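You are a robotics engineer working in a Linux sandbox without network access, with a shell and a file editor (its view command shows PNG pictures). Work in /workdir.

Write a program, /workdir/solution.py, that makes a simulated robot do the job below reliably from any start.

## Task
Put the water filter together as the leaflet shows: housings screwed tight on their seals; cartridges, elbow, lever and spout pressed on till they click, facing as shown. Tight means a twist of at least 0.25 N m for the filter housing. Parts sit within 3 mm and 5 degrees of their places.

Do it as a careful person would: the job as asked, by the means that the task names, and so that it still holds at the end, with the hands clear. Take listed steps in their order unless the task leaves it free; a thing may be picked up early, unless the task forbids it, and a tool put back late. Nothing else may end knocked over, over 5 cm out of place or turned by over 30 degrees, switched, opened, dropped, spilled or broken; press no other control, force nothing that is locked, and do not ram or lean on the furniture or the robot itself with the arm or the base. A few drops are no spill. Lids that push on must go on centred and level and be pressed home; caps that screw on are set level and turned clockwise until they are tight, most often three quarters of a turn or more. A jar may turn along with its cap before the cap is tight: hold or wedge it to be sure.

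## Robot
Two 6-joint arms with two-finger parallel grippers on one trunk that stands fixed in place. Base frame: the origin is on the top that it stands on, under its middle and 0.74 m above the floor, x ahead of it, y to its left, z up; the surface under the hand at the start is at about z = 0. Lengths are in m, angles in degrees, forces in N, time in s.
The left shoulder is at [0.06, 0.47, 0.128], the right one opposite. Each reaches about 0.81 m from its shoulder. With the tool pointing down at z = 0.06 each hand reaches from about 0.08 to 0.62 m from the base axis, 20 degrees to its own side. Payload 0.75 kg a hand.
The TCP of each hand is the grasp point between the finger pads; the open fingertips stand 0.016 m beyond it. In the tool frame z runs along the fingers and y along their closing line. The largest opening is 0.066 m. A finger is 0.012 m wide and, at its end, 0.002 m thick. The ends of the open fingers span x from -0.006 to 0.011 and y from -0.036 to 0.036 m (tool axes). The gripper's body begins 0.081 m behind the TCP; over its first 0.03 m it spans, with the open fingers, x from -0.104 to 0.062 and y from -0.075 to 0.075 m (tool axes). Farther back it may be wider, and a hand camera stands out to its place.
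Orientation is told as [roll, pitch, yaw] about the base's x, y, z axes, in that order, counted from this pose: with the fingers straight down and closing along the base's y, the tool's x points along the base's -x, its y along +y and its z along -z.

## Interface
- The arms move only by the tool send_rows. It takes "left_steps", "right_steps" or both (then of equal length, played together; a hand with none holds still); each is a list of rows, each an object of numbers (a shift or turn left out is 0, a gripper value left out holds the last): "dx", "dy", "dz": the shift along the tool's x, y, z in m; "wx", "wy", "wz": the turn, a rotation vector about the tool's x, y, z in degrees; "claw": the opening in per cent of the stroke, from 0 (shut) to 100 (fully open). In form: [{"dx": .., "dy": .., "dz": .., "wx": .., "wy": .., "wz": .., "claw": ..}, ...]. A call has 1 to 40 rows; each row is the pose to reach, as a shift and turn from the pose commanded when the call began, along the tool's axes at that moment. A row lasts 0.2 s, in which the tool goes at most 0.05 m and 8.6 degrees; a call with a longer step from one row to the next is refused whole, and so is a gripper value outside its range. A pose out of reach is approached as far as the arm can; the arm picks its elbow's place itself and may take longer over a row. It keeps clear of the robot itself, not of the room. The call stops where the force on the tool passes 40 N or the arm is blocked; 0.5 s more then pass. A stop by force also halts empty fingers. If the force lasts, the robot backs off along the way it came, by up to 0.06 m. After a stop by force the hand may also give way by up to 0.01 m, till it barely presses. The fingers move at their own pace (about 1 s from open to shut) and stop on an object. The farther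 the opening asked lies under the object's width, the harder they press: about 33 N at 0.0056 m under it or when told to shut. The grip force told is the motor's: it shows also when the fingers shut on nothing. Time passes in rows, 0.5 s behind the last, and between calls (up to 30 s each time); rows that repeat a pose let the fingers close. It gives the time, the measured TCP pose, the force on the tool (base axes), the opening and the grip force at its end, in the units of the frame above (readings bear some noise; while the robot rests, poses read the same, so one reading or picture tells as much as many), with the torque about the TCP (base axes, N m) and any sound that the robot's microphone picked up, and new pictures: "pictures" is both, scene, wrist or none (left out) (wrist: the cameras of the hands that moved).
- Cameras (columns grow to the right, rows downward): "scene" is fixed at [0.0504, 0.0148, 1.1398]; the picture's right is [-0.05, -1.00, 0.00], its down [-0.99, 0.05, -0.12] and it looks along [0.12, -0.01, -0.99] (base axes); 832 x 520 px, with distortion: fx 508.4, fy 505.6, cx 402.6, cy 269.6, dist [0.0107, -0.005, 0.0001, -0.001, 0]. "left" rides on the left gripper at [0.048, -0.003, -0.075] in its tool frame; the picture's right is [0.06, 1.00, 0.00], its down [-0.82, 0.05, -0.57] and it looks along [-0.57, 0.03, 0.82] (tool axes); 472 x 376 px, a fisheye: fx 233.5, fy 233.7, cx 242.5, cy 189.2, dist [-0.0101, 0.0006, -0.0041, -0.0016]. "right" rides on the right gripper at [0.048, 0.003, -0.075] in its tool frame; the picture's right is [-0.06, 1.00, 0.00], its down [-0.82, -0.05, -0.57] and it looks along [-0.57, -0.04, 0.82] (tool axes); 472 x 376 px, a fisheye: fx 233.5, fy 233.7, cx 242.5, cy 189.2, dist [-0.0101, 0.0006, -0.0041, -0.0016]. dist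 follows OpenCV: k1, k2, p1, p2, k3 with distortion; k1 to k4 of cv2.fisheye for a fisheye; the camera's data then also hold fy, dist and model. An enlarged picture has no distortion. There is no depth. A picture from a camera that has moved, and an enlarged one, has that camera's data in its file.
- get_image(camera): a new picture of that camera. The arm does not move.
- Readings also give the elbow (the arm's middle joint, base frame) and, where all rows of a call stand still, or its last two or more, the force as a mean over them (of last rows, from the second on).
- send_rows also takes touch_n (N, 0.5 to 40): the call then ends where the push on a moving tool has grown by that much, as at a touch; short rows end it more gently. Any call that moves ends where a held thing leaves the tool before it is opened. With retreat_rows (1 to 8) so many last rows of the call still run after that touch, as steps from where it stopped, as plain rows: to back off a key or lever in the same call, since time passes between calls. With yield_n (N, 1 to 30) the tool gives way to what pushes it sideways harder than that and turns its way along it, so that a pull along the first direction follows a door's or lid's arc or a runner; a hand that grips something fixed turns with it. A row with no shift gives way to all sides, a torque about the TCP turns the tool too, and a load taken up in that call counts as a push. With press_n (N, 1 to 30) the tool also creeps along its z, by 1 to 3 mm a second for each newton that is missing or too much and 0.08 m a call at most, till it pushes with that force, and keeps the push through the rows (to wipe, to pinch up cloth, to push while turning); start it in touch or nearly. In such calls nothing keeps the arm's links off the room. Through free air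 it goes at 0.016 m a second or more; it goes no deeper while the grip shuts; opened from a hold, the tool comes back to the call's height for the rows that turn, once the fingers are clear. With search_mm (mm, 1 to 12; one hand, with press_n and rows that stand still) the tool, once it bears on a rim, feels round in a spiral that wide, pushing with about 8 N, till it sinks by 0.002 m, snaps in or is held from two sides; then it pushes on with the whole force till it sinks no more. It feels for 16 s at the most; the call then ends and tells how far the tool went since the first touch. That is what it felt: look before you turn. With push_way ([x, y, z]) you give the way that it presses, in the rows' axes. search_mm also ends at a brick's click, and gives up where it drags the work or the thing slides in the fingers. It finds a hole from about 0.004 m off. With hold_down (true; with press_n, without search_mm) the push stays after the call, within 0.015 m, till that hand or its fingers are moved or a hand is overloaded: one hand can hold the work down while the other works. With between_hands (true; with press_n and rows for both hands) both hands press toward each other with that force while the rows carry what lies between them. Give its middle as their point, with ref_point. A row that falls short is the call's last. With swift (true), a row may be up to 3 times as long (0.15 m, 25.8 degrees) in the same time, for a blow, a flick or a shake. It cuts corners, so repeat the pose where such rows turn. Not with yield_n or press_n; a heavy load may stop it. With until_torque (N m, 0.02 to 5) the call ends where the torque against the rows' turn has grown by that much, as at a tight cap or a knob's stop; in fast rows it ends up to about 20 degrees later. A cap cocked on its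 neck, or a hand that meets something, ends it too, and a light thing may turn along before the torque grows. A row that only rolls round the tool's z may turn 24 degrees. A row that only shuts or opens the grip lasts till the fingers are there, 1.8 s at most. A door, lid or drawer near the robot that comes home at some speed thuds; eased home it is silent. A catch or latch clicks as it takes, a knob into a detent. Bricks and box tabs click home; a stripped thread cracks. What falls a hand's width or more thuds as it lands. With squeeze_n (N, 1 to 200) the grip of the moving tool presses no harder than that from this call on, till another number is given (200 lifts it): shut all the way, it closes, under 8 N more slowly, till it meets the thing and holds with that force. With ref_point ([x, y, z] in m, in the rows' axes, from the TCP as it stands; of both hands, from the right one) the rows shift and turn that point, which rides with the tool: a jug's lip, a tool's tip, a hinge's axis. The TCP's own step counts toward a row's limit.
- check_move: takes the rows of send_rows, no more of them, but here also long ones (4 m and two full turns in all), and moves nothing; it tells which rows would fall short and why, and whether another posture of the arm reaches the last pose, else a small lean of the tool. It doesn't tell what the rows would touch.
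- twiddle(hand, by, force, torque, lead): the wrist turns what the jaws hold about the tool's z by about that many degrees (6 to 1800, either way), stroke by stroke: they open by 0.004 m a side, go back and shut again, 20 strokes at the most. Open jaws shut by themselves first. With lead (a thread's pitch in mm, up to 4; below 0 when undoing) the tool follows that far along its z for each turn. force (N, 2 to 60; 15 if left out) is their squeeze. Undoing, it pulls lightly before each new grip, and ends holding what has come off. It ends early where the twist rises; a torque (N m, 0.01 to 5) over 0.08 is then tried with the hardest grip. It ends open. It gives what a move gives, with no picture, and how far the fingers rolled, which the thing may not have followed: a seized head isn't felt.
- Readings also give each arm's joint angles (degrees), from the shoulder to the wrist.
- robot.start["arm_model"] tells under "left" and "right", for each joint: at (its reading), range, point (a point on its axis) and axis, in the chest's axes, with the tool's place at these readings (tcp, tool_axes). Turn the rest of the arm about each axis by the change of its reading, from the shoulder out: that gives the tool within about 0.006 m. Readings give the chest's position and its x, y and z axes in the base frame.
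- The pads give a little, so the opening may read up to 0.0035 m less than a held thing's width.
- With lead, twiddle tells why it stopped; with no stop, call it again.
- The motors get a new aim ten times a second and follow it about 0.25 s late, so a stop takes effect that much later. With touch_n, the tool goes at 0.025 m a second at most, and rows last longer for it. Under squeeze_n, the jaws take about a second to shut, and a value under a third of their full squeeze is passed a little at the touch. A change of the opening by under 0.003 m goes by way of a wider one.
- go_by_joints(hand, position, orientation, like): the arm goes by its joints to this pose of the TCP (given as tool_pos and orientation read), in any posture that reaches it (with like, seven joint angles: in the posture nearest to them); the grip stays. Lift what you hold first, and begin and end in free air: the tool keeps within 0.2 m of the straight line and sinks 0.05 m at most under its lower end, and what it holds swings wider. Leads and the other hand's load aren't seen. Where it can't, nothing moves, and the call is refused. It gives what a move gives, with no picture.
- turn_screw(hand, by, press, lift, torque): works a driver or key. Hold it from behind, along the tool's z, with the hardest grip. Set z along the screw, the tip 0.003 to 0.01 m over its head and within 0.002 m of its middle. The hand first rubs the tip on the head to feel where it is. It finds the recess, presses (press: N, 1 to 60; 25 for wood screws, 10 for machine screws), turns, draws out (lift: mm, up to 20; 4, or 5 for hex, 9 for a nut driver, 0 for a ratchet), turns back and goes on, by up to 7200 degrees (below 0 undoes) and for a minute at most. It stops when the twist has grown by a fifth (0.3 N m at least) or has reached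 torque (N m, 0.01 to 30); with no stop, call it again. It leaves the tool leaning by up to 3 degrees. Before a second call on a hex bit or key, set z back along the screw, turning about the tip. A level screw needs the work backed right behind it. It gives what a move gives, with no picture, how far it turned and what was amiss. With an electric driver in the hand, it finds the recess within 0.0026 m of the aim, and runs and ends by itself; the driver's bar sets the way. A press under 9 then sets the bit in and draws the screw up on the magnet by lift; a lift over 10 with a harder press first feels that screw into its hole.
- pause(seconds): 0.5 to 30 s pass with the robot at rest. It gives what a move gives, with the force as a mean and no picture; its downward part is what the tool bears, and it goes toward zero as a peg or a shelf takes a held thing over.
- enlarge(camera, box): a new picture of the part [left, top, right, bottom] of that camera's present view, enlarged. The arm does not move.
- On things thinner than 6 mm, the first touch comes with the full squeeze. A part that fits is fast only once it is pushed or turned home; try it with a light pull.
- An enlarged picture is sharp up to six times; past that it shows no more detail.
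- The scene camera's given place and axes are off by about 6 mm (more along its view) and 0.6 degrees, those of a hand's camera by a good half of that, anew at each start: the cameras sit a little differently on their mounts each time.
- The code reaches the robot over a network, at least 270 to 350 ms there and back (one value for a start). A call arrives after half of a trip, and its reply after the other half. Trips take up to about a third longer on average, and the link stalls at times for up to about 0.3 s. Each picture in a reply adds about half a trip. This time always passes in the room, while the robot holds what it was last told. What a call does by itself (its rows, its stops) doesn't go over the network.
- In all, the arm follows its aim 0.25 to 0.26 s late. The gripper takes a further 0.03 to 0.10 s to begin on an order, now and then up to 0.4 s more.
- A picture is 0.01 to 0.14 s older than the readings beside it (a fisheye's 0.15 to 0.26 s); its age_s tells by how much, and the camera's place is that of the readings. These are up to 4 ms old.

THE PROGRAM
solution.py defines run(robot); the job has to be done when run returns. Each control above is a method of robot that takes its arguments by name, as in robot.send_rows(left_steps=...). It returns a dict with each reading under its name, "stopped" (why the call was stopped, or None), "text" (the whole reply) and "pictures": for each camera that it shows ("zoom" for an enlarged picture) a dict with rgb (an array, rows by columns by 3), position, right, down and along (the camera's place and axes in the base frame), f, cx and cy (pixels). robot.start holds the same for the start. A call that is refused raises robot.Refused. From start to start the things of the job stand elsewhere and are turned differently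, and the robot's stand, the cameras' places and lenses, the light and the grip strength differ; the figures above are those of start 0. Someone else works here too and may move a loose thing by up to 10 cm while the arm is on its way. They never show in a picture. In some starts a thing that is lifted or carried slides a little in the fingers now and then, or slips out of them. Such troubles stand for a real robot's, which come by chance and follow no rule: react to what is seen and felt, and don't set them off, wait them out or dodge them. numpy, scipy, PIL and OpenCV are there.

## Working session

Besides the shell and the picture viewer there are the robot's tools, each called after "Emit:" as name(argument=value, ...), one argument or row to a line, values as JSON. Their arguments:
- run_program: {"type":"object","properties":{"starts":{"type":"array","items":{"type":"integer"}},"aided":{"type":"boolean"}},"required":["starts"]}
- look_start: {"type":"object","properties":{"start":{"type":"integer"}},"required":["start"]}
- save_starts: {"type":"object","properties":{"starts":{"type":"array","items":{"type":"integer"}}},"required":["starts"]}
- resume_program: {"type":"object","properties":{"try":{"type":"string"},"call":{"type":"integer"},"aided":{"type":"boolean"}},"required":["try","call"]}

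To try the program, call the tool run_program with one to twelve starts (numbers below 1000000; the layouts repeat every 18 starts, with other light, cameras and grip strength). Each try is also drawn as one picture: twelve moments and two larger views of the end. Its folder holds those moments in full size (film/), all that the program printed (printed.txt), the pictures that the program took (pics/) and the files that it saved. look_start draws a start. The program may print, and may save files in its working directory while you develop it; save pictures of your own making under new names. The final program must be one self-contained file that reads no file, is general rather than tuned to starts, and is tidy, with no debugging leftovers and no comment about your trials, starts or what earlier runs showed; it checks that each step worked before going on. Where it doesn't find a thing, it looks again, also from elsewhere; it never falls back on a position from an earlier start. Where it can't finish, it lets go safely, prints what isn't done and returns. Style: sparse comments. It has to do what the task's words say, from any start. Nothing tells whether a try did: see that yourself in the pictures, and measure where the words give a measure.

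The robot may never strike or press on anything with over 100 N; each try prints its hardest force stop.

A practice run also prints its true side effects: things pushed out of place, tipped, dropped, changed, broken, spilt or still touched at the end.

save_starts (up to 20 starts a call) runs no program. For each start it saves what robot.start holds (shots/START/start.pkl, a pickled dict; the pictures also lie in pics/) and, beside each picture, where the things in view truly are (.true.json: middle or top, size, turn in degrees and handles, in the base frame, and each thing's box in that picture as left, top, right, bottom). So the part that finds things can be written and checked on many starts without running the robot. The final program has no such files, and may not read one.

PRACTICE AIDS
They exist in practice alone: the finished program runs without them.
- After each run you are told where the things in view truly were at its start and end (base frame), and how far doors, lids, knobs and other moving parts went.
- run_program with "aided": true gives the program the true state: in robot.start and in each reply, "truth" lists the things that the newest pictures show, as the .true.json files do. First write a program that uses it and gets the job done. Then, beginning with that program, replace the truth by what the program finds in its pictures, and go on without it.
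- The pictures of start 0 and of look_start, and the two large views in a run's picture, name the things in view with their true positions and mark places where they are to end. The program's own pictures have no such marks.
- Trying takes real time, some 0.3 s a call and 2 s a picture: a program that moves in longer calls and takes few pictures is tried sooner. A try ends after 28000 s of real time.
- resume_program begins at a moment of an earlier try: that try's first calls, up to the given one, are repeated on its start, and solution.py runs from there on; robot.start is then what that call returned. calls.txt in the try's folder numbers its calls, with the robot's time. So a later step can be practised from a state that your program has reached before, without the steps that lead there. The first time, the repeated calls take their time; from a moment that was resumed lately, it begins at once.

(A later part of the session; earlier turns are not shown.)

```bash
cd /workdir; cat src/fit.py src/solid.py; cat t28.py
```

```text
# ---- Fitting models to pictures

def tones(rgb):
    """Log brightness and two log colour ratios of balanced colours."""
    l = np.log(rgb + 10.0)
    return (l[..., 0] + l[..., 1] + l[..., 2]) / 3, l[..., 0] - l[..., 1], l[..., 2] - l[..., 1]


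def looks(colour, rgb):
    """How well balanced colours fit a material, 0 to 1."""
    y, a, b = tones(rgb)
    if colour == 'blue':
        return ramp(b - a, 0.25, 0.65)
    if colour == 'glossy':
        return ramp(b, 0.02, 0.16)
    if colour == 'red':
        return ramp(a + 0.5 * b, 0.35, 0.7) * ramp(a, 0.3, 0.6)
    if colour == 'wood':
        return ramp(a - b, 0.28, 0.42) * ramp(a + 0.5 * b, 0.4, 0.25) * ramp(b, -0.08, -0.18)
    if colour == 'brass':
        return ramp(b, -0.3, -0.6)
    plain = ramp(np.abs(a - b), 0.42, 0.24)
    if colour in ('white', 'ivory'):
        return plain * ramp(y, 4.1, 4.7)
    if colour == 'black':
        return np.maximum(plain, ramp(y, 3.85, 3.6) * ramp(np.abs(a - b), 0.6, 0.45)) * ramp(y, 4.45, 4.1)
    if colour == 'grey':
        return plain * ramp(y, 3.7, 4.2)
    return np.ones_like(y)


def akin(a, b):
    return np.any([np.isin(a, kin) & np.isin(b, kin) for kin in (('white', 'ivory'), ('blue', 'glossy'))], 0) | (a == b)


def balance(rgb, before=None):
    """Gains that bring the table's wood to a standard colour."""
    pixels = rgb[::3, ::3].reshape(-1, 3).astype(float)
    y, a, b = tones(pixels)
    wood = pixels[(a - b > 0.5) & (a + 0.5 * b < 0.3) & (b < -0.2) & (b > -0.7) & (y > 3.9)]
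    if len(wood) < 0.04 * len(pixels):
        return np.array([0.95, 1.03, 1.13]) if before is None else before
    return np.array([128, 97, 70]) / np.median(wood, 0)


def silhouette(model, T, eye, f, others=()):
    """A model's visible outline: points, tangents, outward directions, and the colours on both sides."""
    e, found = apply(inv(T), eye), []
    for n, s in enumerate(model.solids):
        if s.colour:
            p, along, out = s.outline(e, max(0.0008, 3 * max(np.linalg.norm(s.middle - e), s.radius) / f))
            found.append((apply(T, p), along @ T[:3, :3].T, out @ T[:3, :3].T, np.full(len(p), n)))
    p, along, out, own = map(np.concatenate, zip(*found))
    far = np.linalg.norm(p - eye, axis=1)
    side = out * np.maximum(0.0003, 1.2 * far / f)[:, None]
    depth, colour, first = (x.reshape(2, -1) for x in cast([(model, T), *others], eye, unit(np.vstack([p - side, p + side]) - eye)))
    keep = (first[0] == own) & (depth[1] > far + np.where(colour[0] == colour[1], 0.005, -0.002))
    colour[colour == 'white top'] = 'white'
    return p[keep], along[keep], out[keep], *colour[:, keep]


def contour(view, model, T, others=()):
    """The outline in a view: points, their pixels and normals, and the colours on both sides."""
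    p, along, out, inner, outer = silhouette(model, T, view.T[:3, 3], view.f, [*others, *view.blockers])
    uv = view.project(p)
    normal = unit(view.project(p + along * 1e-4) - uv)[:, ::-1] * [-1, 1]
    normal *= np.sign(np.sum(normal * (view.project(p + out * 1e-4) - uv), 1))[:, None]
    keep = view.shows(uv)
    return p[keep], uv[keep], normal[keep], inner[keep], outer[keep]


def edges(view, uv, normal, inner, outer, reach):
    """The four likeliest places of each outline point along its normal, with their merits."""
    s = np.arange(-reach - 3, reach + 13)
    at = (uv[:, None] + normal[:, None] * s[:, None]).astype(np.float32)
    side = (normal[:, None, ::-1] * [0.8, -0.8]).astype(np.float32)
    line = sum(cv2.remap(view.image, at + d, None, cv2.INTER_LINEAR, borderMode=cv2.BORDER_REPLICATE) for d in (side, -side)) / 2
    within, beyond = (line[:, :-4] + line[:, 1:-3]) / 2, (line[:, 3:-1] + line[:, 4:]) / 2
    dy, da, db = (q - p for p, q in zip(tones(within), tones(beyond)))
    contrast = dy ** 2 + 2 * da ** 2 + 2 * db ** 2
    merit = contrast / (contrast + np.array([{'chrome': 0.07, 'ivory': 0.11}.get(c, 0.2) for c in inner])[:, None] ** 2)
    for c in set(inner):
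        i = inner == c
        like, alone = looks(c, line[i]), ~akin(inner[i], outer[i])[:, None]
        merit[i] *= 0.03 + np.maximum(like[:, :-4], like[:, 1:-3])
        if c == 'glossy':
            like = np.where(np.isin(outer[i], ('grey', 'white'))[:, None], looks('blue', line[i]), like)
        if c in ('blue', 'glossy', 'red', 'black'):
            merit[i] *= 1 - 0.9 * like[:, 4:] * alone
        elif c == 'white':
            merit[i] *= 1 - 0.8 * like[:, 4:] * ramp(dy[i], -0.2, 0)
        elif c == 'chrome':
            merit[i] *= 0.05 + 1 / (1 + sum(np.roll(contrast[i], -k, 1) for k in range(4, 10)) / 0.04)
    i = (outer == 'white') & (inner != 'white')
    merit[i] *= 0.1 + looks('white', line[i, 4:])
    slope = np.linalg.norm(line[:, 3:-1] - line[:, 1:-3], axis=2)
    a, b, c = slope[:, :-2], slope[:, 1:-1], slope[:, 2:]
    merit = merit[:, 1:-1] * ((b >= a) & (b > c) & (s[3:-3] <= reach)) * view.shows(at[:, 3:-3])
    place = s[3:-3] + 0.5 * (a - c) / np.minimum(a - 2 * b + c, -1e-6)
    best = np.argsort(-merit, 1)[:, :4]
    return np.take_along_axis(place * (merit > 0), best, 1), np.take_along_axis(merit, best, 1)


def settle(J, crease, place, merit, prior, pull, reach, swell):
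    """Robust solution of the linearised edge fit, narrowing from reach to a pixel; the outline may swell a little."""
    x, scale = np.zeros(7), np.linalg.norm(J[:, :3], axis=1)
    blur, J = np.hypot(0.45, np.where(crease, 0.0012, 0.00025) * scale), np.c_[J, scale * ~crease]
    prior, pull = block_diag(prior, swell ** -2), np.r_[pull, 0]
    for width in np.geomspace(reach / 2, max(0.6, reach / 8), 9):
        miss = place - (J @ x)[:, None]
        w = merit * np.exp(-0.5 * (miss / np.maximum(width, 1.3 * blur)[:, None]) ** 2)
        w *= (min(1.0, 40 / len(J)) / np.maximum(blur, width / 3) ** 2 / (w.sum(1) + 0.12))[:, None]
        H = (J * w.sum(1)[:, None]).T @ J
        x = np.linalg.solve(H + prior, J.T @ (w * place).sum(1) + pull)
    miss = (place - (J @ x)[:, None]) / (2.2 * blur[:, None])
    H = H[:6, :6] - np.outer(H[6, :6], H[6, :6]) / (H + prior)[6, 6]
    global SWELL; SWELL = x[6]  #dev
    return x[:6], H, np.minimum(1, 1.5 * merit * np.exp(-0.5 * miss ** 2)).max(1)


class Fit:
    """A model's pose refined on the edges in some views; doubt is the covariance of the expected pose."""

    def __init__(self, views, model, expected, doubt, others=(), start=None):
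        T, prior, info, reach = expected if start is None else start, np.linalg.inv(doubt), 0, None
        for passes in range(6):
            about, found = apply(T, model.middle), []
            for view in views:
                p, uv, normal, inner, outer = contour(view, model, T, others)
                if len(p) > 3:
                    G = np.einsum('ni,nij->nj', normal, view.slopes(p))
                    found.append((np.c_[G, np.cross(p - about, G)], view, uv, normal, inner, outer))
            if not found:
                self.score, self.count = 0.0, 0
                break
            J = np.vstack([row[0] for row in found])
            reach = (reach + 1) // 2 if reach else int(np.clip(2.5 * np.sqrt(np.sum(J @ doubt * J, 1).max()), 6, 40))
            rows = [(row[4] == row[5], *edges(*row[1:], max(reach, 4))) for row in found]
            x, info, support = settle(J, *map(np.concatenate, zip(*rows)), prior, prior @ gap(expected, T, about),
                                      max(reach, 4), 0.0004 if model.solids[0].colour == 'chrome' else 0.0001)
            weight = np.concatenate([np.where(akin(*row[4:]), 0.15, 1) for row in found])
            T, self.score, self.count = nudged(T, x, about), np.average(support, weights=weight), weight.sum()
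            if reach <= 5 and passes:
                break
        self.T, self.doubt = T, np.linalg.inv(prior + info)
        self.miss = gap(T, expected, apply(expected, model.middle))
        self.surprise = self.miss @ prior @ self.miss


# ---- Models

class Solid:
    """A convex piece of a model, from corners in mm. One without a colour has no outline to fit."""

    def __init__(self, corners, colour=None):
        p = np.asarray(corners, float) / 1000
        hull = ConvexHull(p)
        eq, self.colour = hull.equations, colour
        face, k = np.divmod(np.arange(3 * len(eq)), 3)
        other = hull.neighbors.ravel()
        keep = (face < other) & (np.sum(eq[face, :3] * eq[other, :3], 1) < 1 - 1e-7)
        face, other, k = face[keep], other[keep], k[keep]
        self.a, self.b = p[hull.simplices[face, (k + 1) % 3]], p[hull.simplices[face, (k + 2) % 3]]
        self.sides = eq[face], eq[other]
        self.planes = eq[np.unique(np.round(eq, 6) + 0.0, axis=0, return_index=True)[1]]
        self.corners = p[hull.vertices]
        self.middle, self.half = (p.min(0) + p.max(0)) / 2, np.ptp(p, axis=0) / 2
        self.radius = np.linalg.norm(p - self.middle, axis=1).max()

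    def hit(self, eye, rays):
        depth = np.full(len(rays), np.inf)
        to = self.middle - eye
        near = np.flatnonzero(to @ to - (rays @ to) ** 2 < self.radius ** 2)
        if len(near):
            slope = rays[near] @ self.planes[:, :3].T
            t = -(self.planes[:, :3] @ eye + self.planes[:, 3]) / (slope + 1e-15)
            enter, leave = np.where(slope < 0, t, 0).max(1), np.where(slope < 0, np.inf, t).min(1)
            depth[near] = np.where((enter < leave) & (enter > 0), enter, np.inf)
        return depth

    def outline(self, eye, step):
        """Points, tangents and outward directions of the silhouette."""
        front, back = (side[:, :3] @ eye + side[:, 3] > 0 for side in self.sides)
        a, b = self.a[front != back], self.b[front != back]
        length = np.linalg.norm(b - a, axis=1)
        ends = np.cumsum(length)
        s = np.arange(0.5 * step, length.sum() - 1e-9, step)
        i = np.searchsorted(ends, s)
        along = (b - a)[i] / length[i, None]
        p = b[i] - along * (ends[i] - s)[:, None]
        out = unit(np.cross(along, p - eye))
        return p, along, out * np.sign(np.sum(out * (p - self.middle), 1))[:, None]


class Model:
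    def __init__(self, *solids):
        self.solids = solids
        self.corners = p = np.vstack([s.corners for s in solids])
        self.middle, self.half = (p.min(0) + p.max(0)) / 2, np.ptp(p, axis=0) / 2
        self.radius = np.linalg.norm(p - self.middle, axis=1).max()


def turned(profile, colour=None, at=(0, 0, 0), R=np.eye(3)):
    """A solid of revolution from (radius, height) pairs."""
    a = np.arange(28) * 2 * np.pi / 28
    p = np.vstack([np.c_[1.004 * r * np.cos(a), 1.004 * r * np.sin(a), h + 0 * a] for r, h in profile])
    return Solid(p @ R.T + at, colour)


def block(lo, hi, colour=None, fillet=0.0):
    signs = np.array([(i, j, k) for i in (-1, 1) for j in (-1, 1) for k in (-1, 1)])
    core = np.where(signs < 0, lo, hi) - signs * fillet
    fan = unit(np.array([v for v in np.ndindex(3, 3, 3) if max(v) == 2], float))
    return Solid(np.vstack([c + fillet * fan * s for c, s in zip(core, signs)]), colour)


def swept(sections, colour):
    return [Solid(np.vstack(pair), colour) for pair in zip(sections[:-1], sections[1:])]


def cast(scene, eye, rays):
    """Depth and colour of the first solid that each ray meets, and its number; scene: [(model, pose)]."""
    depth, first, colours = np.full(len(rays), np.inf), np.full(len(rays), -1), []
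    for model, T in scene:
        e, r = (eye - T[:3, 3]) @ T[:3, :3], rays @ T[:3, :3]
        to = model.middle - e
        if np.any(to @ to - np.maximum(r @ to, 0) ** 2 < model.radius ** 2):
            for solid in model.solids:
                d = solid.hit(e, r)
                first[d < depth] = len(colours)
                depth = np.minimum(d, depth)
                colours.append(solid.colour or '')
    return depth, np.array(colours + [''])[first], first


def distances(points, scene, cap):
    """Distance from points to the nearest solid, where it is under cap."""
    best = np.array(cap, float)
    for model, T in scene:
        p = (points - T[:3, 3]) @ T[:3, :3]
        near = np.flatnonzero((np.abs(p - model.middle) - model.half).max(1) < best)
        for solid in model.solids if len(near) else ():
            box = np.linalg.norm(np.maximum(np.abs(p[near] - solid.middle) - solid.half, 0), axis=1)
            closer = box <= np.maximum(best[near], 0)
            i, box = near[closer], box[closer]
            d = (p[i] @ solid.planes[:, :3].T + solid.planes[:, 3]).max(1)
            best[i] = np.minimum(best[i], np.where(box > 0, np.maximum(d, box), d))
    return best
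# benchmark of find_in_hand on saved views
import fv, dev, sys
from fv import *
from multiprocessing import Pool
def one(f):
    w, views, e = load_state(f); said = []
    dev.note = lambda *a: said.append(' '.join(map(str, a[1:-1])))
    arm = [a for a in w.arms.values() if a.held][0]; th = arm.held
    if sys.argv[2] != 'all' and th.kind not in sys.argv[2].split(','): return None
    t0 = time.process_time()
    try: find_in_hand(w, arm, views, 0.003); ok = True
    except Trouble: ok = False
    ts = [t for t in e['seen'] if KIND[t['name']] == th.kind]; b = [t for t in e['seen'] if KIND[t['name']] == 'base']
    if not ts or not b: return None
    t = min(ts, key=lambda t: np.linalg.norm(th.middle - t['centre'])); base, = w.all('base')
    err = apply(inv(base.T), th.middle) - apply(inv(true_pose(b[0])), t['centre'])
    yaw = 0 if th.kind in ROUND else (heading(th.T[:, 0]) - heading(base.T[:, 0]) - t['yaw'] + b[0]['yaw'] + 180) % 360 - 180
    return f, th.kind, ok, err * 1000, yaw, said[-1], time.process_time() - t0
if __name__ == '__main__':
    out = [r for r in Pool(2).map(one, sorted(glob.glob(f'runs/{sys.argv[1]}/hand*.pkl'))) if r]
    for kind in GRASPS:
        rs = [r for r in out if r[1] == kind]
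        if not rs: continue
        E = np.array([r[3] for r in rs]); print(kind, len(rs), 'median', np.median(E, 0).round(1), 'p90 xy', np.percentile(np.linalg.norm(E[:, :2], axis=1), 90).round(1), 'cpu %.1f' % np.mean([r[6] for r in rs]))
        for r in rs:
            if not r[2] or np.linalg.norm(r[3][:2]) > 3.5 or abs(r[3][2]) > 3.5 or abs(r[4]) > 5: print('    ', r[0][9:], r[2], r[3].round(1), round(r[4]), r[5])
```

```bash
cd /workdir; cat > t40.py <<'E'
import glob,re,collections,numpy as np
ENT={'seal':16,'elbow':14,'lever':11,'sediment':12,'carbon':12,'housing':112,'spout':15.5}
R=collections.defaultdict(list); first=collections.defaultdict(list)
for d in sorted(glob.glob('runs/02[2-9]_start*')):
    L=open(d+'/dev.txt').read().split('\n'); kind=None
    for i,l in enumerate(L):
        m=re.search(r'PLAN (.*) (left|right) ',l)
        if m: kind=[k for k in ENT if k in m[1]][0]; n=0
        m=re.search(r'lowered (\d) \[(\S+),(\S+),(\S+)\] ',l)
        if m:
            z=float(m[4]); e=ENT[kind] if kind!='housing' or z>50 else 14.5
            k=kind+('2' if e==14.5 else '')
            R[k,m[1]].append(round(e-z,1))
for k in sorted(R): print(k,sorted(R[k]))
E
python t40.py; cat src/arm.py
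```

```text
# ---- Moving an arm

class Trouble(Exception):
    """A step did not go as it should."""


def hand_balls(width):
    """Spheres (x, y, z, radius) that hold the gripper, in the tool's frame."""
    balls = [(x, y, -97, 24) for x in (-11, 11) for y in (-63, -32, 0, 32, 63)] + [(54, 0, -82, 24)]
    balls += [(0, 0, z, 38) for z in (-130, -165, -200)] + [(x, 0, -134, 38) for x in (-50, -82)]
    for s in (-1, 1):
        balls += [(x, s * (500 * width + 16), z, 15) for x in (-11, 4, 20) for z in (-46, -66)]
        for z in (14.5, 11, 6, 0, -8, -18, -29):
            t = (16 - z) / 46
            r = max(1.5, 0.6 + 8.4 * t)
            balls += [(x, s * (500 * width + 0.7 + 10.5 * t), z, r)
                      for x in np.linspace(-2 - 13.7 * t + 0.7 * r, 8.4 + 9.8 * t - 0.7 * r, 3)]
    return np.array(balls) / 1000


def skin_balls(model, T):
    """Small spheres all over a model."""
    p = np.vstack([s.a + t * (s.b - s.a) for s in model.solids for t in np.linspace(0, 1, 12)])
    p = p[np.unique(np.floor(p / (0.25 * model.radius)), axis=0, return_index=True)[1]]
    return np.c_[apply(T, p), np.full(len(p), 0.002)]


ARM_BALLS = {1: np.array([(0.2 * z, 0, z, 0.05) for z in (0.18, 0.24, 0.3)]),
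             2: np.array([(0, 0, z, 0.038) for z in np.arange(0.05, 0.27, 0.045)])}


def clearance(side, q, balls, scene, cap=0.03):
    """The least distance, up to cap, from the arm at each posture to the scene."""
    frames, parts = chain(side, q.reshape(-1, 6)), {**ARM_BALLS, 5: balls}
    centres = np.concatenate([b[:, :3] @ np.swapaxes(frames[k][:, :3, :3], 1, 2) + frames[k][:, None, :3, 3]
                              for k, b in parts.items()], 1)
    radii = np.tile(np.concatenate([b[:, 3] for b in parts.values()]), len(centres))
    free = distances(centres.reshape(-1, 3), scene, radii + cap) - radii
    return free.reshape(centres.shape[:2]).min(1).reshape(q.shape[:-1])


def between(a, b):
    return np.linspace(a, b, int(np.abs((b - a) * [1, 1, 1, 0.4, 0.5, 0.3]).sum() / 0.035) + 2)


def route(side, start, goal, balls, scene):
    """Joint angles along a short way with room to spare, found on a lazily checked roadmap."""
    rng, ends = np.random.default_rng(0), tool_at(side, np.array([start, goal]))
    least = np.minimum(clearance(side, np.array([start, goal]), balls, scene) - 0.003, 0.006)
    for count in (30, 160):
        mixed = start + rng.uniform(0, 1, (count, 1)) * (goal - start)
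        T = pose(p=rng.uniform([-0.15, -0.12, 0], [0.08, 0.12, 0.22], (count, 3))) @ tool_at(side, mixed)
        lifts = [posture_near(side, pose(p=h * (Z + inward * unit(SHOULDER[side] - E[:3, 3]))) @ E, q)
                 for q, E in zip((start, goal), ends) for h in (0.04, 0.09, 0.16) for inward in (0, 0.7)]
        tucked = mixed[::3] * [1, 0, 0, 1, 1, 1] + rng.uniform([0, -0.7, 1, 0, 0, 0], [0, 0, 1.6, 0, 0, 0], mixed[::3].shape)
        nodes = np.vstack([lifts, posture_near(side, T, mixed), tucked])
        nodes = nodes[np.isfinite(strain(nodes))]
        nodes = np.vstack([start, goal, nodes[clearance(side, nodes, balls, scene) > 0.015]])
        cost = np.linalg.norm((nodes[:, None] - nodes) * [1, 1, 1, 0.5, 0.6, 0.4], axis=2) + 0.08
        checked = np.zeros(cost.shape, bool)
        for _ in range(4 * count):
            total, before = dijkstra(cost, indices=1, return_predecessors=True)
            if total[0] > 100:
                break
            order = [0]
            while order[-1] != 1:
                order.append(before[order[-1]])
            legs = list(zip(order, order[1:]))
            if all(checked[leg] for leg in legs):
                return np.vstack([between(nodes[i], nodes[j]) for i, j in legs])
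            for i, j in legs:
                if not checked[i, j]:
                    way = between(nodes[i], nodes[j])
                    free = clearance(side, way, balls, scene)
                    need = min(least[0] if 0 in (i, j) else 1, least[1] if 1 in (i, j) else 1, 0.006)
                    beyond = np.isinf(strain(way))
                    blocked = free.min() < need or beyond.any() and not beyond[[0, -1]].any()
                    cost[i, j] = cost[j, i] = cost[i, j] + 0.5 * np.sum(ramp(free, 0.03, 0) ** 2) + 1000 * blocked
                    checked[i, j] = checked[j, i] = True
    raise Trouble('the %s arm has no free way' % side)


STIFFNESS = np.array([165, 230, 300, 59, 130, 17])


class Arm:
    """Moves one arm in true coordinates, allowing for its joints' zeros, sag and friction."""

    def __init__(self, world, side):
        self.world, self.side = world, side
        self.held = self.grip = self.row = None
        self.aim, self.loaded = self.reading.q, False

    @property
    def reading(self):
        return self.world.readings[self.side]

    @property
    def q(self):
        return self.reading.q + self.world.calibration.zeros(self.side)

    @property
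    def T(self):
        return tool_at(self.side, self.q)

    @property
    def rubbing(self):
        """Where each joint stands within its dead band, from -1 to 1."""
        sag, friction = self.sag_and_friction(self.q)
        return np.clip((self.aim - self.reading.q - sag) / friction, -1, 1)

    @property
    def pinch(self):
        """The pinched point in the held part's frame."""
        return GRASPS[self.held.kind].point[self.row]

    def balls(self):
        hand = hand_balls(self.reading.width)
        return np.vstack([hand, skin_balls(self.held.model, self.grip)]) if self.held else hand

    def body(self):
        frames = chain(self.side, self.q)
        return [(hand_model(round(self.reading.width, 4)), frames[5]), (FOREARM, frames[2]), (UPPER_ARM, frames[1])]

    def sag_and_friction(self, q):
        reach = np.linalg.norm((chain(self.side, q)[4][..., :3, 3] - SHOULDER[self.side])[..., :2], axis=-1)[..., None]
        return (np.radians([0.02, 0.05, -0.3, 0, 0, 0] + reach * [0, -2.9, 0, 0, 0, 0]),
                np.radians([0.12, 0.52, 0.3, 0.06, 0.17, 0.2] + reach * [0, 1.1, 0, 0, 0, 0]))

    def send(self, rows, **options):
        reply = self.world.call('send_rows', **{self.side + '_steps': rows}, **options)
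        if reply['stopped']:
            self.aim, self.loaded = self.reading.q, False
        for arm in self.world.arms.values():
            gone = arm is self and 'left the tool' in str(reply['stopped'])
            if arm.held and (gone or arm.reading.width < GRASPS[arm.held.kind].width[arm.row] - 0.007):
                thing, arm.held = arm.held, None
                if thing.seat is None:
                    self.world.things.remove(thing)
                self.world.spot = arm.T[:3, 3]
                raise Trouble('the %s slipped out of the fingers' % thing.kind)
        if reply['stopped'] and not ('until_torque' in options and 'torque' in reply['stopped']):
            raise Trouble('the %s arm was %s' % (self.side, reply['stopped']))
        return reply

    def give(self, q, force):
        """How far the joints yield when the tool presses down with a force."""
        return -force * jacobian(self.side, q, tool_at(self.side, q)[:3, 3])[2] / STIFFNESS if force else np.zeros(6)

    def follow(self, path, speed=1.0, push=0.0, **options):
        """Moves through joint angles, pressing down with a force."""
        if np.isnan(path).any():
            raise Trouble('out of the %s arm\'s reach' % self.side)
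        sag, friction = self.sag_and_friction(np.vstack([self.q, path]))
        if not self.loaded:
            slack = friction[0] + np.radians(0.3)
            self.aim = self.reading.q + np.clip(self.aim - self.reading.q, sag[0] - slack, sag[0] + slack)
        rubbing, aims = self.rubbing, [self.aim]
        for q, step, droop, drag in zip(path, np.diff(np.vstack([self.q, path]), axis=0), sag[1:], friction[1:]):
            give = self.give(q, push)
            rubbing = np.where(np.abs(step) > 3e-4, np.sign(step), rubbing)
            rubbing = np.where((np.abs(give) > 0.05 * drag) & (np.abs(step) < 0.004), np.sign(give), rubbing)
            aims.append(q - self.world.calibration.zeros(self.side) + droop + drag * rubbing + give)
        self.loaded = push > 0
        return self.drive(np.vstack([between(a, b) for a, b in zip(aims, aims[1:])]), speed, **options)

    def drive(self, aims, speed, **options):
        T = tool_at(self.side, aims)
        D = inv(T[:-1]) @ T[1:]
        effort = np.max([np.linalg.norm(D[:, :3, 3], axis=1) / 0.035, np.linalg.norm(rotvec(D[:, :3, :3]), axis=1) / 0.125,
                         np.abs(np.diff(aims, axis=0)).max(1) / 0.16], 0) / speed
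        done = np.r_[0, np.cumsum(effort + 1e-9)]
        parts = np.linspace(0, done[-1], int(done[-1] / 36) + 2)
        for begin, end in zip(parts, parts[1:]):
            count = int(end - begin + min(3, 2 + end - begin))
            pace = np.minimum(3, np.minimum(np.arange(count) + 1, count - np.arange(count)))
            at = begin + (end - begin) * np.r_[0, np.cumsum(pace), pace.sum()] / pace.sum()
            q = np.stack([np.interp(at, done, joint) for joint in aims.T], 1)
            T, self.aim = tool_at(self.side, q), q[-1]
            rows = [dict(zip(('dx', 'dy', 'dz', 'wx', 'wy', 'wz'), np.r_[D[:3, 3], np.degrees(rotvec(D[:3, :3]))].tolist()))
                    for D in inv(T[0]) @ T[1:]]
            reply = self.send(rows, **options)
            if reply['stopped']:
                break
        return reply

    def slide(self, T, speed=0.5, push=0.0):
        self.follow(straight(self.side, self.q, T)[1:], speed, push)

    def swing(self, start, pivot, angles, sink=0.0, **options):
        """Turns a tool pose about an upright axis from one angle to another, going down by sink for each degree."""
        path = [self.q]
        for a in np.linspace(*angles, int(abs(angles[1] - angles[0]) / 4) + 2)[1:]:
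            path.append(posture_near(self.side, nudged(start, np.r_[0, 0, a * sink, 0, 0, np.radians(a)], pivot), path[-1]))
        return self.follow(np.array(path[1:]), **options)

    def travel(self, q):
        self.follow(route(self.side, self.q, q, self.balls(), self.world.obstacles(self)), 0.7 if self.held else 1.0)

    def trim(self, T, about=None, within=0.0009, tries=4):
        """Corrects the last millimetres with the joints that follow best; tells what is left."""
        about = T[:3, 3] if about is None else about
        weight = np.array([1, 1, 0.5, 0.04, 0.04, 0.04])
        for left in range(tries, -1, -1):
            miss = weight * gap(self.T, T, about)
            if np.linalg.norm(miss) < within or not left:
                return np.linalg.norm(miss)
            J = weight[:, None] * jacobian(self.side, self.q, about)
            step = -np.linalg.solve(J.T @ J + 1e-5 * np.eye(6), J.T @ miss)
            stiff = np.where(step * self.rubbing < 0, [0.02, 0.25, 0.06, 0.01, 0.015, 0.005], 0.005)
            step = -np.linalg.solve(J.T @ J + np.diag(stiff ** 2), J.T @ miss)
            sag, friction = self.sag_and_friction(self.q)
            step += friction * (np.sign(step) - self.rubbing) * ramp(np.abs(step), 0.2 * friction, 0.6 * friction)
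            self.drive(np.array([self.aim, self.aim + 0.85 * step]), 0.5)

    def claw(self, width):
        self.send([{'claw': float(np.clip(100 * width / STROKE, 0, 100))}])
```

```bash
cd /workdir; cat src/world.py src/calib.py
```

```text
# ---- The world as the robot knows it

PARKED = {'left': np.radians([-12, -42, 100, 0, 75, 0]), 'right': np.radians([12, -42, 100, 0, 75, 0])}
CLUTTER = 0.175
HAND_CAMERA = np.array([0.048, 0, -0.075])


class Thing:
    """Something on the table. A part on the filter's base has a seat: its pose in the base's frame."""

    def __init__(self, kind, T):
        self.kind, self.model, self.T, self.seat = kind, MODELS[kind], T, None
        self.doubt, self.unsure = spread(0.003, 3), False

    @property
    def middle(self):
        return apply(self.T, self.model.middle)

    @property
    def corners(self):
        return apply(self.T, self.model.corners)

    def refine(self, view, others, scatter, starts=5):
        """Fits the thing in a view, whose own error is scatter, and takes over a good fit."""
        S, rng = self.doubt + scatter, np.random.default_rng(0)
        fit = Fit([view], self.model, self.T, S, others)
        for _ in range(starts - 1):
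            if fit.score < 0.85 and fit.count:
                start = nudged(self.T, 1.3 * np.linalg.cholesky(S) @ rng.normal(size=6), self.middle)
                fit = max(fit, Fit([view], self.model, self.T, S, others, start), key=lambda f: f.score - f.surprise / 200)
        fit.good = fit.score > 0.45 and fit.count > 20 and fit.surprise < 30
        if fit.good:
            K = self.doubt @ np.linalg.inv(S)
            self.T, self.doubt = nudged(self.T, K @ fit.miss, self.middle), self.doubt - K @ (S - fit.doubt) @ K.T
        if self.kind == 'spout':
            self.T = raised(self.T, max(0, -self.corners[:, 2].min()))
        return fit


class World:
    def __init__(self, robot):
        self.robot, self.calibration = robot, Calibration()
        self.readings = {side: Reading(side, robot.start) for side in SHOULDER}
        self.arms = {side: Arm(self, side) for side in SHOULDER}
        self.things, self.gains, self.sounds, self.rng = [], {}, [], np.random.default_rng(0)
        self.spoilt = {(side, kind): np.zeros(len(GRASPS[kind].G)) for side in SHOULDER for kind in GRASPS}
        self.spot, self.walls, self.refuted, self.begun = 0.3 * X, (0.6, 0.58), [], False
        self.enclose(CLUTTER)

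    def enclose(self, clutter):
        """Builds table and walls; things that are not yet found may stand up to the height clutter."""
        back, left = 1000 * np.array(self.walls)
        self.room = Model(block([-600, -1200, -300], [1200, 1200, 0]), block([60, -1200, -300], [1200, 1200, 1000 * clutter]),
                          block([back, -1200, 0], [1300, 1200, 1200]), block([-600, left, 0], [1200, 1300, 1200]))

    def call(self, name, **arguments):
        try:
            reply = getattr(self.robot, name)(**arguments)
        except self.robot.Refused as refusal:
            raise Trouble('a call was refused: %s' % refusal)
        for side in SHOULDER:
            if side + '_tool_pos' in reply:
                self.readings[side] = Reading(side, reply)
        self.sounds += re.findall('snap|click|pop|crack|thud', str(reply.get('heard', '')))
        return reply

    def other(self, arm):
        return next(other for other in self.arms.values() if other is not arm)

    def all(self, kind):
        return [thing for thing in self.things if thing.kind == kind]

    def forget(self, thing):
        """Takes a thing for mistaken, so that other matches come first when it is sought again."""
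        self.things.remove(thing)
        self.refuted.append((thing.kind, thing.middle))

    def scenery(self, *without):
        base = self.calibration.base()
        for thing in self.things:
            if thing.kind == 'base' or thing.seat is not None:
                thing.T = base if thing.seat is None else base @ thing.seat
        for arm in self.arms.values():
            if arm.held:
                arm.held.T = arm.T @ arm.grip
        return [(thing.model, thing.T) for thing in self.things if thing not in without]

    def fixed(self, *without):
        return [(self.room, pose()), (ROBOT_STAND, pose()), *self.scenery(*without)]

    def obstacles(self, arm, *without):
        return self.fixed(arm.held, *without) + self.other(arm).body()

    def parked(self, arm):
        return np.abs(arm.q - PARKED[arm.side]).max() < 0.15

    def park(self, arm):
        if not self.parked(arm):
            arm.travel(PARKED[arm.side])

    def view(self, picture, side, scale=1.0):
        view = View(picture, self.gains[side], self.readings[side], scale)
        view.T = self.calibration.camera(view)
        view.blockers = [piece for arm in self.arms.values() for piece in arm.body()]
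        return view

    def look(self, side):
        picture, = self.call('get_image', camera=side)['pictures'].values()
        self.gains[side] = balance(picture['rgb'], self.gains.get(side))
        return self.view(picture, side)

    def zoom(self, view, points, margin=12):
        """An enlarged picture of some points, no finer than the models are."""
        uv, size = view.project(points), np.array(view.rgb.shape[1::-1])
        lo, hi = np.clip(uv.min(0) - margin, 0, size - 40), np.clip(uv.max(0) + margin, 40, size)
        short = np.maximum(0, size / 6 - (hi - lo)) / 2
        box = np.r_[np.maximum(lo - short, 0), np.minimum(hi + short, size)].astype(int).tolist()
        picture = self.call('enlarge', camera=view.side, box=box)['pictures']['zoom']
        pixel = np.linalg.norm(np.mean(points, 0) - view.T[:3, 3]) / picture['f']
        return self.view(picture, view.side, min(1.0, pixel / 0.0002))

    def vantage(self, arm, points, distance, lean, without=(), dislike=None):
        """A posture from which a hand's camera sees most of the points, with room around the arm; None if there is none."""
        count, uniform = 2000, self.rng.uniform
        R = rz(uniform(0, 360, count)) @ ry(uniform(*lean, count)) @ DOWN @ rz(uniform(0, 360, count)) @ ry(16)
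        eyes = np.mean(points, 0) - uniform(*distance, (count, 1)) * (R @ ry(-16) @ Z)
        tools = pose(R, eyes - R @ HAND_CAMERA)
        q = postures(arm.side, tools)[0]
        cost = strain(q) + 9 * (q[:, 4] < 0.25) + 0.25 * np.linalg.norm((q - arm.q) * [1, 1, 1, 0.7, 0.7, 0.5], axis=1)
        cost += dislike(q, eyes) if dislike else 0
        order = np.argsort(np.nan_to_num(cost, nan=np.inf))[:600]
        order = order[cost[order] < 9]
        if len(order):
            order = order[clearance(arm.side, q[order], arm.balls(), self.obstacles(arm), 0.04) > 0.035][:60]
        scene = self.scenery(*without) + self.other(arm).body() + [(ROBOT_STAND, pose())]
        for k in order:
            depth = cast([*scene, (arm.body()[0][0], tools[k])], eyes[k], unit(points - eyes[k]))[0]
            cost[k] += 4 * np.mean(depth < np.linalg.norm(points - eyes[k], axis=1) - 0.004)
        return q[order[np.argmin(cost[order])]] if len(order) else None

    def go_to_see(self, arm, *what, **how):
        q = self.vantage(arm, *what, **how)
        if q is None:
            raise Trouble('the %s hand has no place to look from' % arm.side)
        arm.travel(q)

    def sight_base(self, views):
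        base, = self.all('base')
        return self.calibration.learn(views, self.calibration.base, base.model, spread(0.0005, 0.2), self.scenery(base))

    def follow_base(self, views):
        """Sights the base, allowing for more and more of a shift as long as it is in view but does not match."""
        for shift, turn in ((0.001, 0.3), (0.005, 2), (0.012, 5)):
            self.calibration.loosen_base(shift, turn)
            fit = self.sight_base(views)
            if fit.good or fit.count < 80:
                break
        return fit

    def sight_fingers(self, view):
        blockers, view.blockers = view.blockers, []
        fit = self.calibration.learn([view], lambda x: self.calibration.tool(view.reading, x),
                                     hand_model(round(view.reading.width, 4)), spread(0.0007, 0.2))
        view.blockers = blockers
        return fit

    def calibrate(self, arm):
        """Learns an arm's errors from steep, near looks at the base from different sides."""
        been = []

        def dislike(q, eyes):
            folded = np.linalg.norm(chain(arm.side, q)[4][:, :2, 3] - SHOULDER[arm.side][:2], axis=1) < 0.2
            return 9 * folded + sum(2 * ramp(np.linalg.norm(q - old, axis=1), 2, 0) for old in been)

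        for _ in range(8):
            self.go_to_see(arm, apply(self.calibration.base(), BASE_MARKS), (0.26, 0.36), (0, 40), dislike=dislike)
            view = self.look(arm.side)
            fit = self.sight_base([view])
            if fit.good:
                been.append(arm.q)
                fingers = len(been) in (1, 3) and self.sight_fingers(view)
                note('cal', arm.side, round(fit.score, 2), fit.count, fingers and fingers.good, dg(self.calibration.zeros(arm.side)))  #dev
            if len(been) == 4:
                return
        raise Trouble('the %s hand\'s camera does not find the base' % arm.side)


# ---- Calibration

class Reading:
    """What the motors of one arm tell."""

    def __init__(self, side, reply):
        self.side, self.width = side, reply[side + '_gripper_width']
        R = Rotation.from_euler('xyz', reply[side + '_orientation'], degrees=True).as_matrix()
        self.T = pose(R @ DOWN, reply[side + '_tool_pos'])
        q = np.radians(np.delete(reply[side + '_joint angles'], 2)) * ([-1, 1, 1, -1, 1, -1] if side == 'left' else 1)
        J, miss = jacobian(side, q, self.T[:3, 3]), gap(self.T, tool_at(side, q), self.T[:3, 3])
        weight = np.linalg.inv(spread(0.00005, 0.03))
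        self.q = q + np.linalg.solve(J.T @ weight @ J + np.eye(6) / 0.002 ** 2, J.T @ weight @ miss)


class Calibration:
    """A Kalman filter over the joints' zeros, the cameras' mounts and the place of the filter's base."""

    JOINTS = {'left': slice(0, 6), 'right': slice(6, 12)}
    MOUNTS = {'left': slice(12, 18), 'right': slice(18, 24)}
    BASE = slice(24, 27)

    def __init__(self):
        joints, mount = np.radians([1, 0.8, 0.8, 3, 2, 3]), np.r_[[0.003] * 3, np.radians([0.35] * 3)]
        self.x, self.P = np.zeros(27), np.diag(np.r_[joints, joints, mount, mount, 1, 1, 1] ** 2)

    def zeros(self, side):
        return self.x[self.JOINTS[side]]

    def tool(self, reading, x=None):
        return tool_at(reading.side, reading.q + (self.x if x is None else x)[self.JOINTS[reading.side]])

    def camera(self, view, x=None):
        x = self.x if x is None else x
        mounted = inv(view.reading.T) @ view.told
        return self.tool(view.reading, x) @ nudged(mounted, x[self.MOUNTS[view.side]], mounted[:3, 3])

    def base(self, x=None):
        px, py, yaw = (self.x if x is None else x)[self.BASE]
        return pose(spin(2, yaw), (px, py, 0))

    def put_base(self, T):
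        self.x[self.BASE] = T[0, 3], T[1, 3], np.radians(heading(T[:, 0]))
        self.P[self.BASE], self.P[:, self.BASE] = 0, 0
        self.loosen_base(0.03, 6)

    def loosen_base(self, shift, turn):
        self.P[self.BASE, self.BASE] += np.diag([shift, shift, np.radians(turn)]) ** 2

    def expect(self, view, where, model, x):
        """How a thing at where(x) should appear in a view: its pose, and that pose's change with x."""
        seen = [view.T @ inv(self.camera(view, y)) @ where(y) for y in x + np.vstack([0 * x, 1e-5 * np.eye(len(x))])]
        about = apply(seen[0], model.middle)
        return seen[0], np.stack([gap(T, seen[0], about) for T in seen[1:]], 1) * 1e5

    def learn(self, views, where, model, scatter, others=()):
        """Fits a thing that should be at where(x) in views from one place, and learns from a good fit."""
        expected, J = self.expect(views[0], where, model, self.x)
        S = J @ self.P @ J.T + scatter
        fit = Fit(views, model, expected, S, others)
        miss, fit.good = fit.miss, fit.score > 0.6 and fit.count > 40 and fit.surprise < 40
        if fit.good:
            x = self.x + self.P @ J.T @ np.linalg.solve(S, miss)
            if np.abs(x - self.x).max() > 0.005:
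                expected, J = self.expect(views[0], where, model, x)
                S = J @ self.P @ J.T + scatter
                miss = gap(fit.T, expected, apply(expected, model.middle)) + J @ (x - self.x)
            K = self.P @ J.T @ np.linalg.inv(S)
            self.x, self.P = self.x + K @ miss, self.P - K @ (S - fit.doubt) @ K.T
            fit.in_camera = inv(views[0].T) @ fit.T
            for view in views:
                view.T = self.camera(view)
        return fit
```

```bash
cd /workdir; cat show.sh; sed -i "s/L=open(d+'\/dev.txt').read().split('\\\\n'); kind=None/L=open(d+'\/dev.txt').read().replace(', ',',').split('\\\\n'); kind=None/" t40.py; python t40.py
```

```text
#!/bin/bash
grep -v 'send_rows {} head pan, tilt: \[[-0-9., ]*\]$' /workdir/runs/$1/dev.txt | sed 's/head pan, tilt: \[[-0-9., ]*\] | //; s/head pan, tilt: \[[-0-9., ]*\]//; s/, '"'push_way'"': \[[^]]*\]//; s/np\.float64//g; s/np\.//g; s/, /,/g'
('carbon', '0') [-1.4, -1.1, -1.1, -1.0, -0.9, -0.9, -0.9, -0.8, -0.8, -0.8, -0.7, -0.7, -0.6, -0.6, -0.4, 0.1, 0.3, 0.3, 0.5, 0.5, 0.8, 0.8, 1.3, 1.7, 3.0, 3.2, 3.7, 4.5, 4.6, 4.6, 4.7, 4.7, 4.8, 4.9, 5.0, 5.1, 5.2, 5.3, 5.3, 5.4, 5.4, 5.5, 5.6, 5.7, 5.7, 6.4, 7.2]
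('carbon', '1') [-1.3, -1.0, -1.0, -1.0, -1.0, -0.9, -0.9, -0.8, -0.7, -0.7, -0.7, -0.6, -0.5, -0.3, -0.1, 0.3, 0.3, 0.5, 0.5, 0.8, 0.8, 1.5, 1.8, 4.8, 5.5, 6.7]
('elbow', '0') [-0.1, 0.3, 0.7, 1.3, 1.5, 2.4, 2.5, 2.8, 3.2, 3.3, 4.9, 5.2, 5.9, 6.0, 6.2, 6.2, 6.7, 6.7, 6.8, 6.8, 6.9, 6.9, 7.3, 7.3, 7.7, 7.8, 8.6, 9.4]
('elbow', '1') [0.0, 1.4, 8.1, 8.4, 8.8, 9.4, 9.4, 10.7, 10.9, 11.2]
('housing', '0') [3.2, 3.5, 4.0, 4.0, 5.0, 5.6, 5.7, 5.8, 5.8, 5.8, 5.8, 6.1, 6.2, 6.3, 6.4, 6.5, 6.6, 6.6, 6.7, 6.8, 7.0, 7.0, 7.1, 7.2, 7.4, 7.5, 7.6, 7.7, 7.7, 7.8, 7.8, 7.9, 7.9, 8.0, 8.2, 8.2, 8.3, 8.3, 8.3, 8.4, 8.6, 8.6, 9.1, 9.2, 9.3, 9.4, 9.4, 10.5, 10.6, 11.5, 11.9]
('housing', '1') [5.4, 7.4]
('housing2', '0') [-1.7, -1.1, -1.0, -0.9, -0.8, -0.4, -0.2, -0.2, -0.1, -0.1, -0.1, 0.0, 0.1, 0.5, 2.4, 2.8, 2.9, 3.8, 4.2, 4.4, 4.5, 4.5, 4.7, 4.7, 4.8, 4.8, 4.8, 4.9, 4.9, 5.0, 5.1, 5.1, 5.1, 5.1, 5.1, 5.2, 5.2, 5.3, 5.4, 5.6, 5.6, 5.6, 5.7, 5.7, 5.7, 5.8, 5.8, 5.8, 5.9, 6.0, 6.0, 6.2, 6.2, 6.3, 6.3, 6.3, 6.4, 6.4, 6.7, 6.9, 6.9, 6.9, 7.0]
('housing2', '1') [-1.3, -0.8, -0.8, -0.4, -0.3, 0.0, 0.2, 0.3, 0.4, 0.4, 0.4, 0.5, 0.5, 0.6, 5.0, 5.7, 6.0]
('lever', '0') [1.7, 2.7, 2.9, 3.1, 3.4, 3.6, 4.2, 5.4, 5.4, 5.4, 5.4, 5.5, 5.7, 5.9, 6.2, 6.5, 6.6, 6.7, 6.8, 7.4, 7.9]
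('lever', '1') [3.9, 6.8, 7.2, 7.5, 8.0]
('seal', '0') [-4.1, -3.6, -3.3, -3.1, -1.5, 2.4, 2.5, 2.5, 3.0, 3.1, 3.2, 3.2, 3.4, 3.4, 3.6, 3.7, 4.4, 4.7, 4.7, 4.8, 5.0, 5.1, 5.2, 5.3, 5.3, 5.6, 5.6, 5.9, 6.0, 6.0, 6.0, 6.1, 6.1, 6.1, 6.1, 6.2, 6.2, 6.3, 6.5, 6.5, 6.7, 6.7, 6.8, 6.8, 6.9, 7.2, 7.2, 7.5, 7.5, 7.7, 7.9, 7.9, 7.9, 8.2, 9.9]
('seal', '1') [-2.9, -2.1, -0.5, 0.7, 4.4, 6.2, 6.6, 6.7, 6.9, 7.5, 7.7, 7.9, 8.6, 9.5]
('sediment', '0') [3.6, 3.7, 3.9, 4.1, 4.1, 4.3, 4.3, 4.3, 4.5, 4.6, 4.8, 5.0, 5.1, 5.1, 5.2, 5.2, 5.9, 5.9, 6.6, 6.8, 6.8, 6.8, 7.0]
('spout', '0') [-0.6, -0.2, 0.2, 0.5, 1.1, 1.1, 1.4, 1.4, 1.6, 2.0, 2.0, 2.7, 2.8, 2.9, 3.3, 3.3, 3.4, 3.6, 4.5, 4.7, 4.8, 5.7, 5.8, 6.1, 6.1, 6.2, 6.3, 6.4, 6.5, 6.5, 6.7, 7.0, 7.0, 7.0, 7.8, 8.4, 8.4, 8.5, 8.5, 8.6, 8.9, 11.0]
('spout', '1') [-0.7, -0.3, 0.5, 0.6, 1.0, 1.3, 1.5, 1.5, 1.6, 2.0, 2.2, 3.0, 3.6, 7.2, 9.2, 9.7, 10.5]
```

```bash
cd /workdir; for d in runs/02[2-5]_start*; do n=$(basename $d); ./show.sh $n | awk -v n=$n '/PLAN/{k=$4" "$5; if(k!~/(seal|cartridge|housing)/)k=$4; row=$0} /lowered/{c[k]++; r[k]=row} END{for(k in c) if(c[k]>(k~/housing/?4:2)) print n,k,c[k],substr(r[k],index(r[k],"PLAN"))}'; done
```

```text
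022_start37 lever 6 PLAN lever right True 1.33 row 41 lean 46 15 yaw 0
022_start42 first housing 11 PLAN first housing left True 1.55 row 13 lean 47 45 yaw -0
022_start43 elbow 5 PLAN elbow right True 2.83 row 10 lean 31 60 yaw -0
022_start44 spout 4 PLAN spout right True 1.11 row 53 lean 26 24 yaw -0
022_start44 lever 3 PLAN lever right True 1.75 row 85 lean 36 36 yaw -0
022_start45 first seal 4 PLAN first seal left True 0.3 row 2 lean 3 0 yaw 0
022_start45 lever 3 PLAN lever right True 0.47 row 18 lean 30 30 yaw 0
022_start46 elbow 4 PLAN elbow left True 2.06 row 33 lean 38 52 yaw 0
022_start53 sediment cartridge 4 PLAN sediment cartridge left True 0.15 row 5 lean 15 15 yaw -0
023_start55 spout 3 PLAN spout right True 0.6 row 54 lean 26 24 yaw 0
023_start65 carbon cartridge 3 PLAN carbon cartridge left True 0.04 row 6 lean 0 0 yaw 0
023_start65 spout 7 PLAN spout left True 6.88 row 351 lean 1 90 yaw -90
024_start74 first seal 4 PLAN first seal left True 0.73 row 1 lean 20 20 yaw -0
024_start74 carbon cartridge 28 PLAN carbon cartridge left True 2.92 row 11 lean 48 60 yaw 0
024_start78 first seal 8 PLAN first seal left True 1.43 row 0 lean 32 32 yaw 0
024_start78 second housing 30 PLAN second housing right True 2.22 row 22 lean 47 75 yaw -0
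024_start80 spout 3 PLAN spout left True 0.26 row 19 lean 0 0 yaw -0
024_start82 elbow 4 PLAN elbow left True 1.37 row 33 lean 38 52 yaw 0
025_start85 carbon cartridge 15 PLAN carbon cartridge left True 1.39 row 4 lean 47 30 yaw 0
025_start85 spout 4 PLAN spout left True 0.1 row 7 lean 0 0 yaw 0
025_start86 spout 9 PLAN spout right True 0.49 row 30 lean 13 12 yaw 0
025_start87 elbow 3 PLAN elbow left True 0.08 row 50 lean 15 15 yaw -0
025_start88 carbon cartridge 4 PLAN carbon cartridge right True 0.29 row 4 lean 30 30 yaw 0
025_start88 spout 5 PLAN spout right True 3.26 row 7 lean 47 0 yaw -0
025_start90 spout 4 PLAN spout left True 0.36 row 41 lean 12 12 yaw -0
025_start91 spout 4 PLAN spout right True 0.6 row 54 lean 26 24 yaw -0
025_start91 elbow 4 PLAN elbow right True 1.8 row 32 lean 38 52 yaw -0
```

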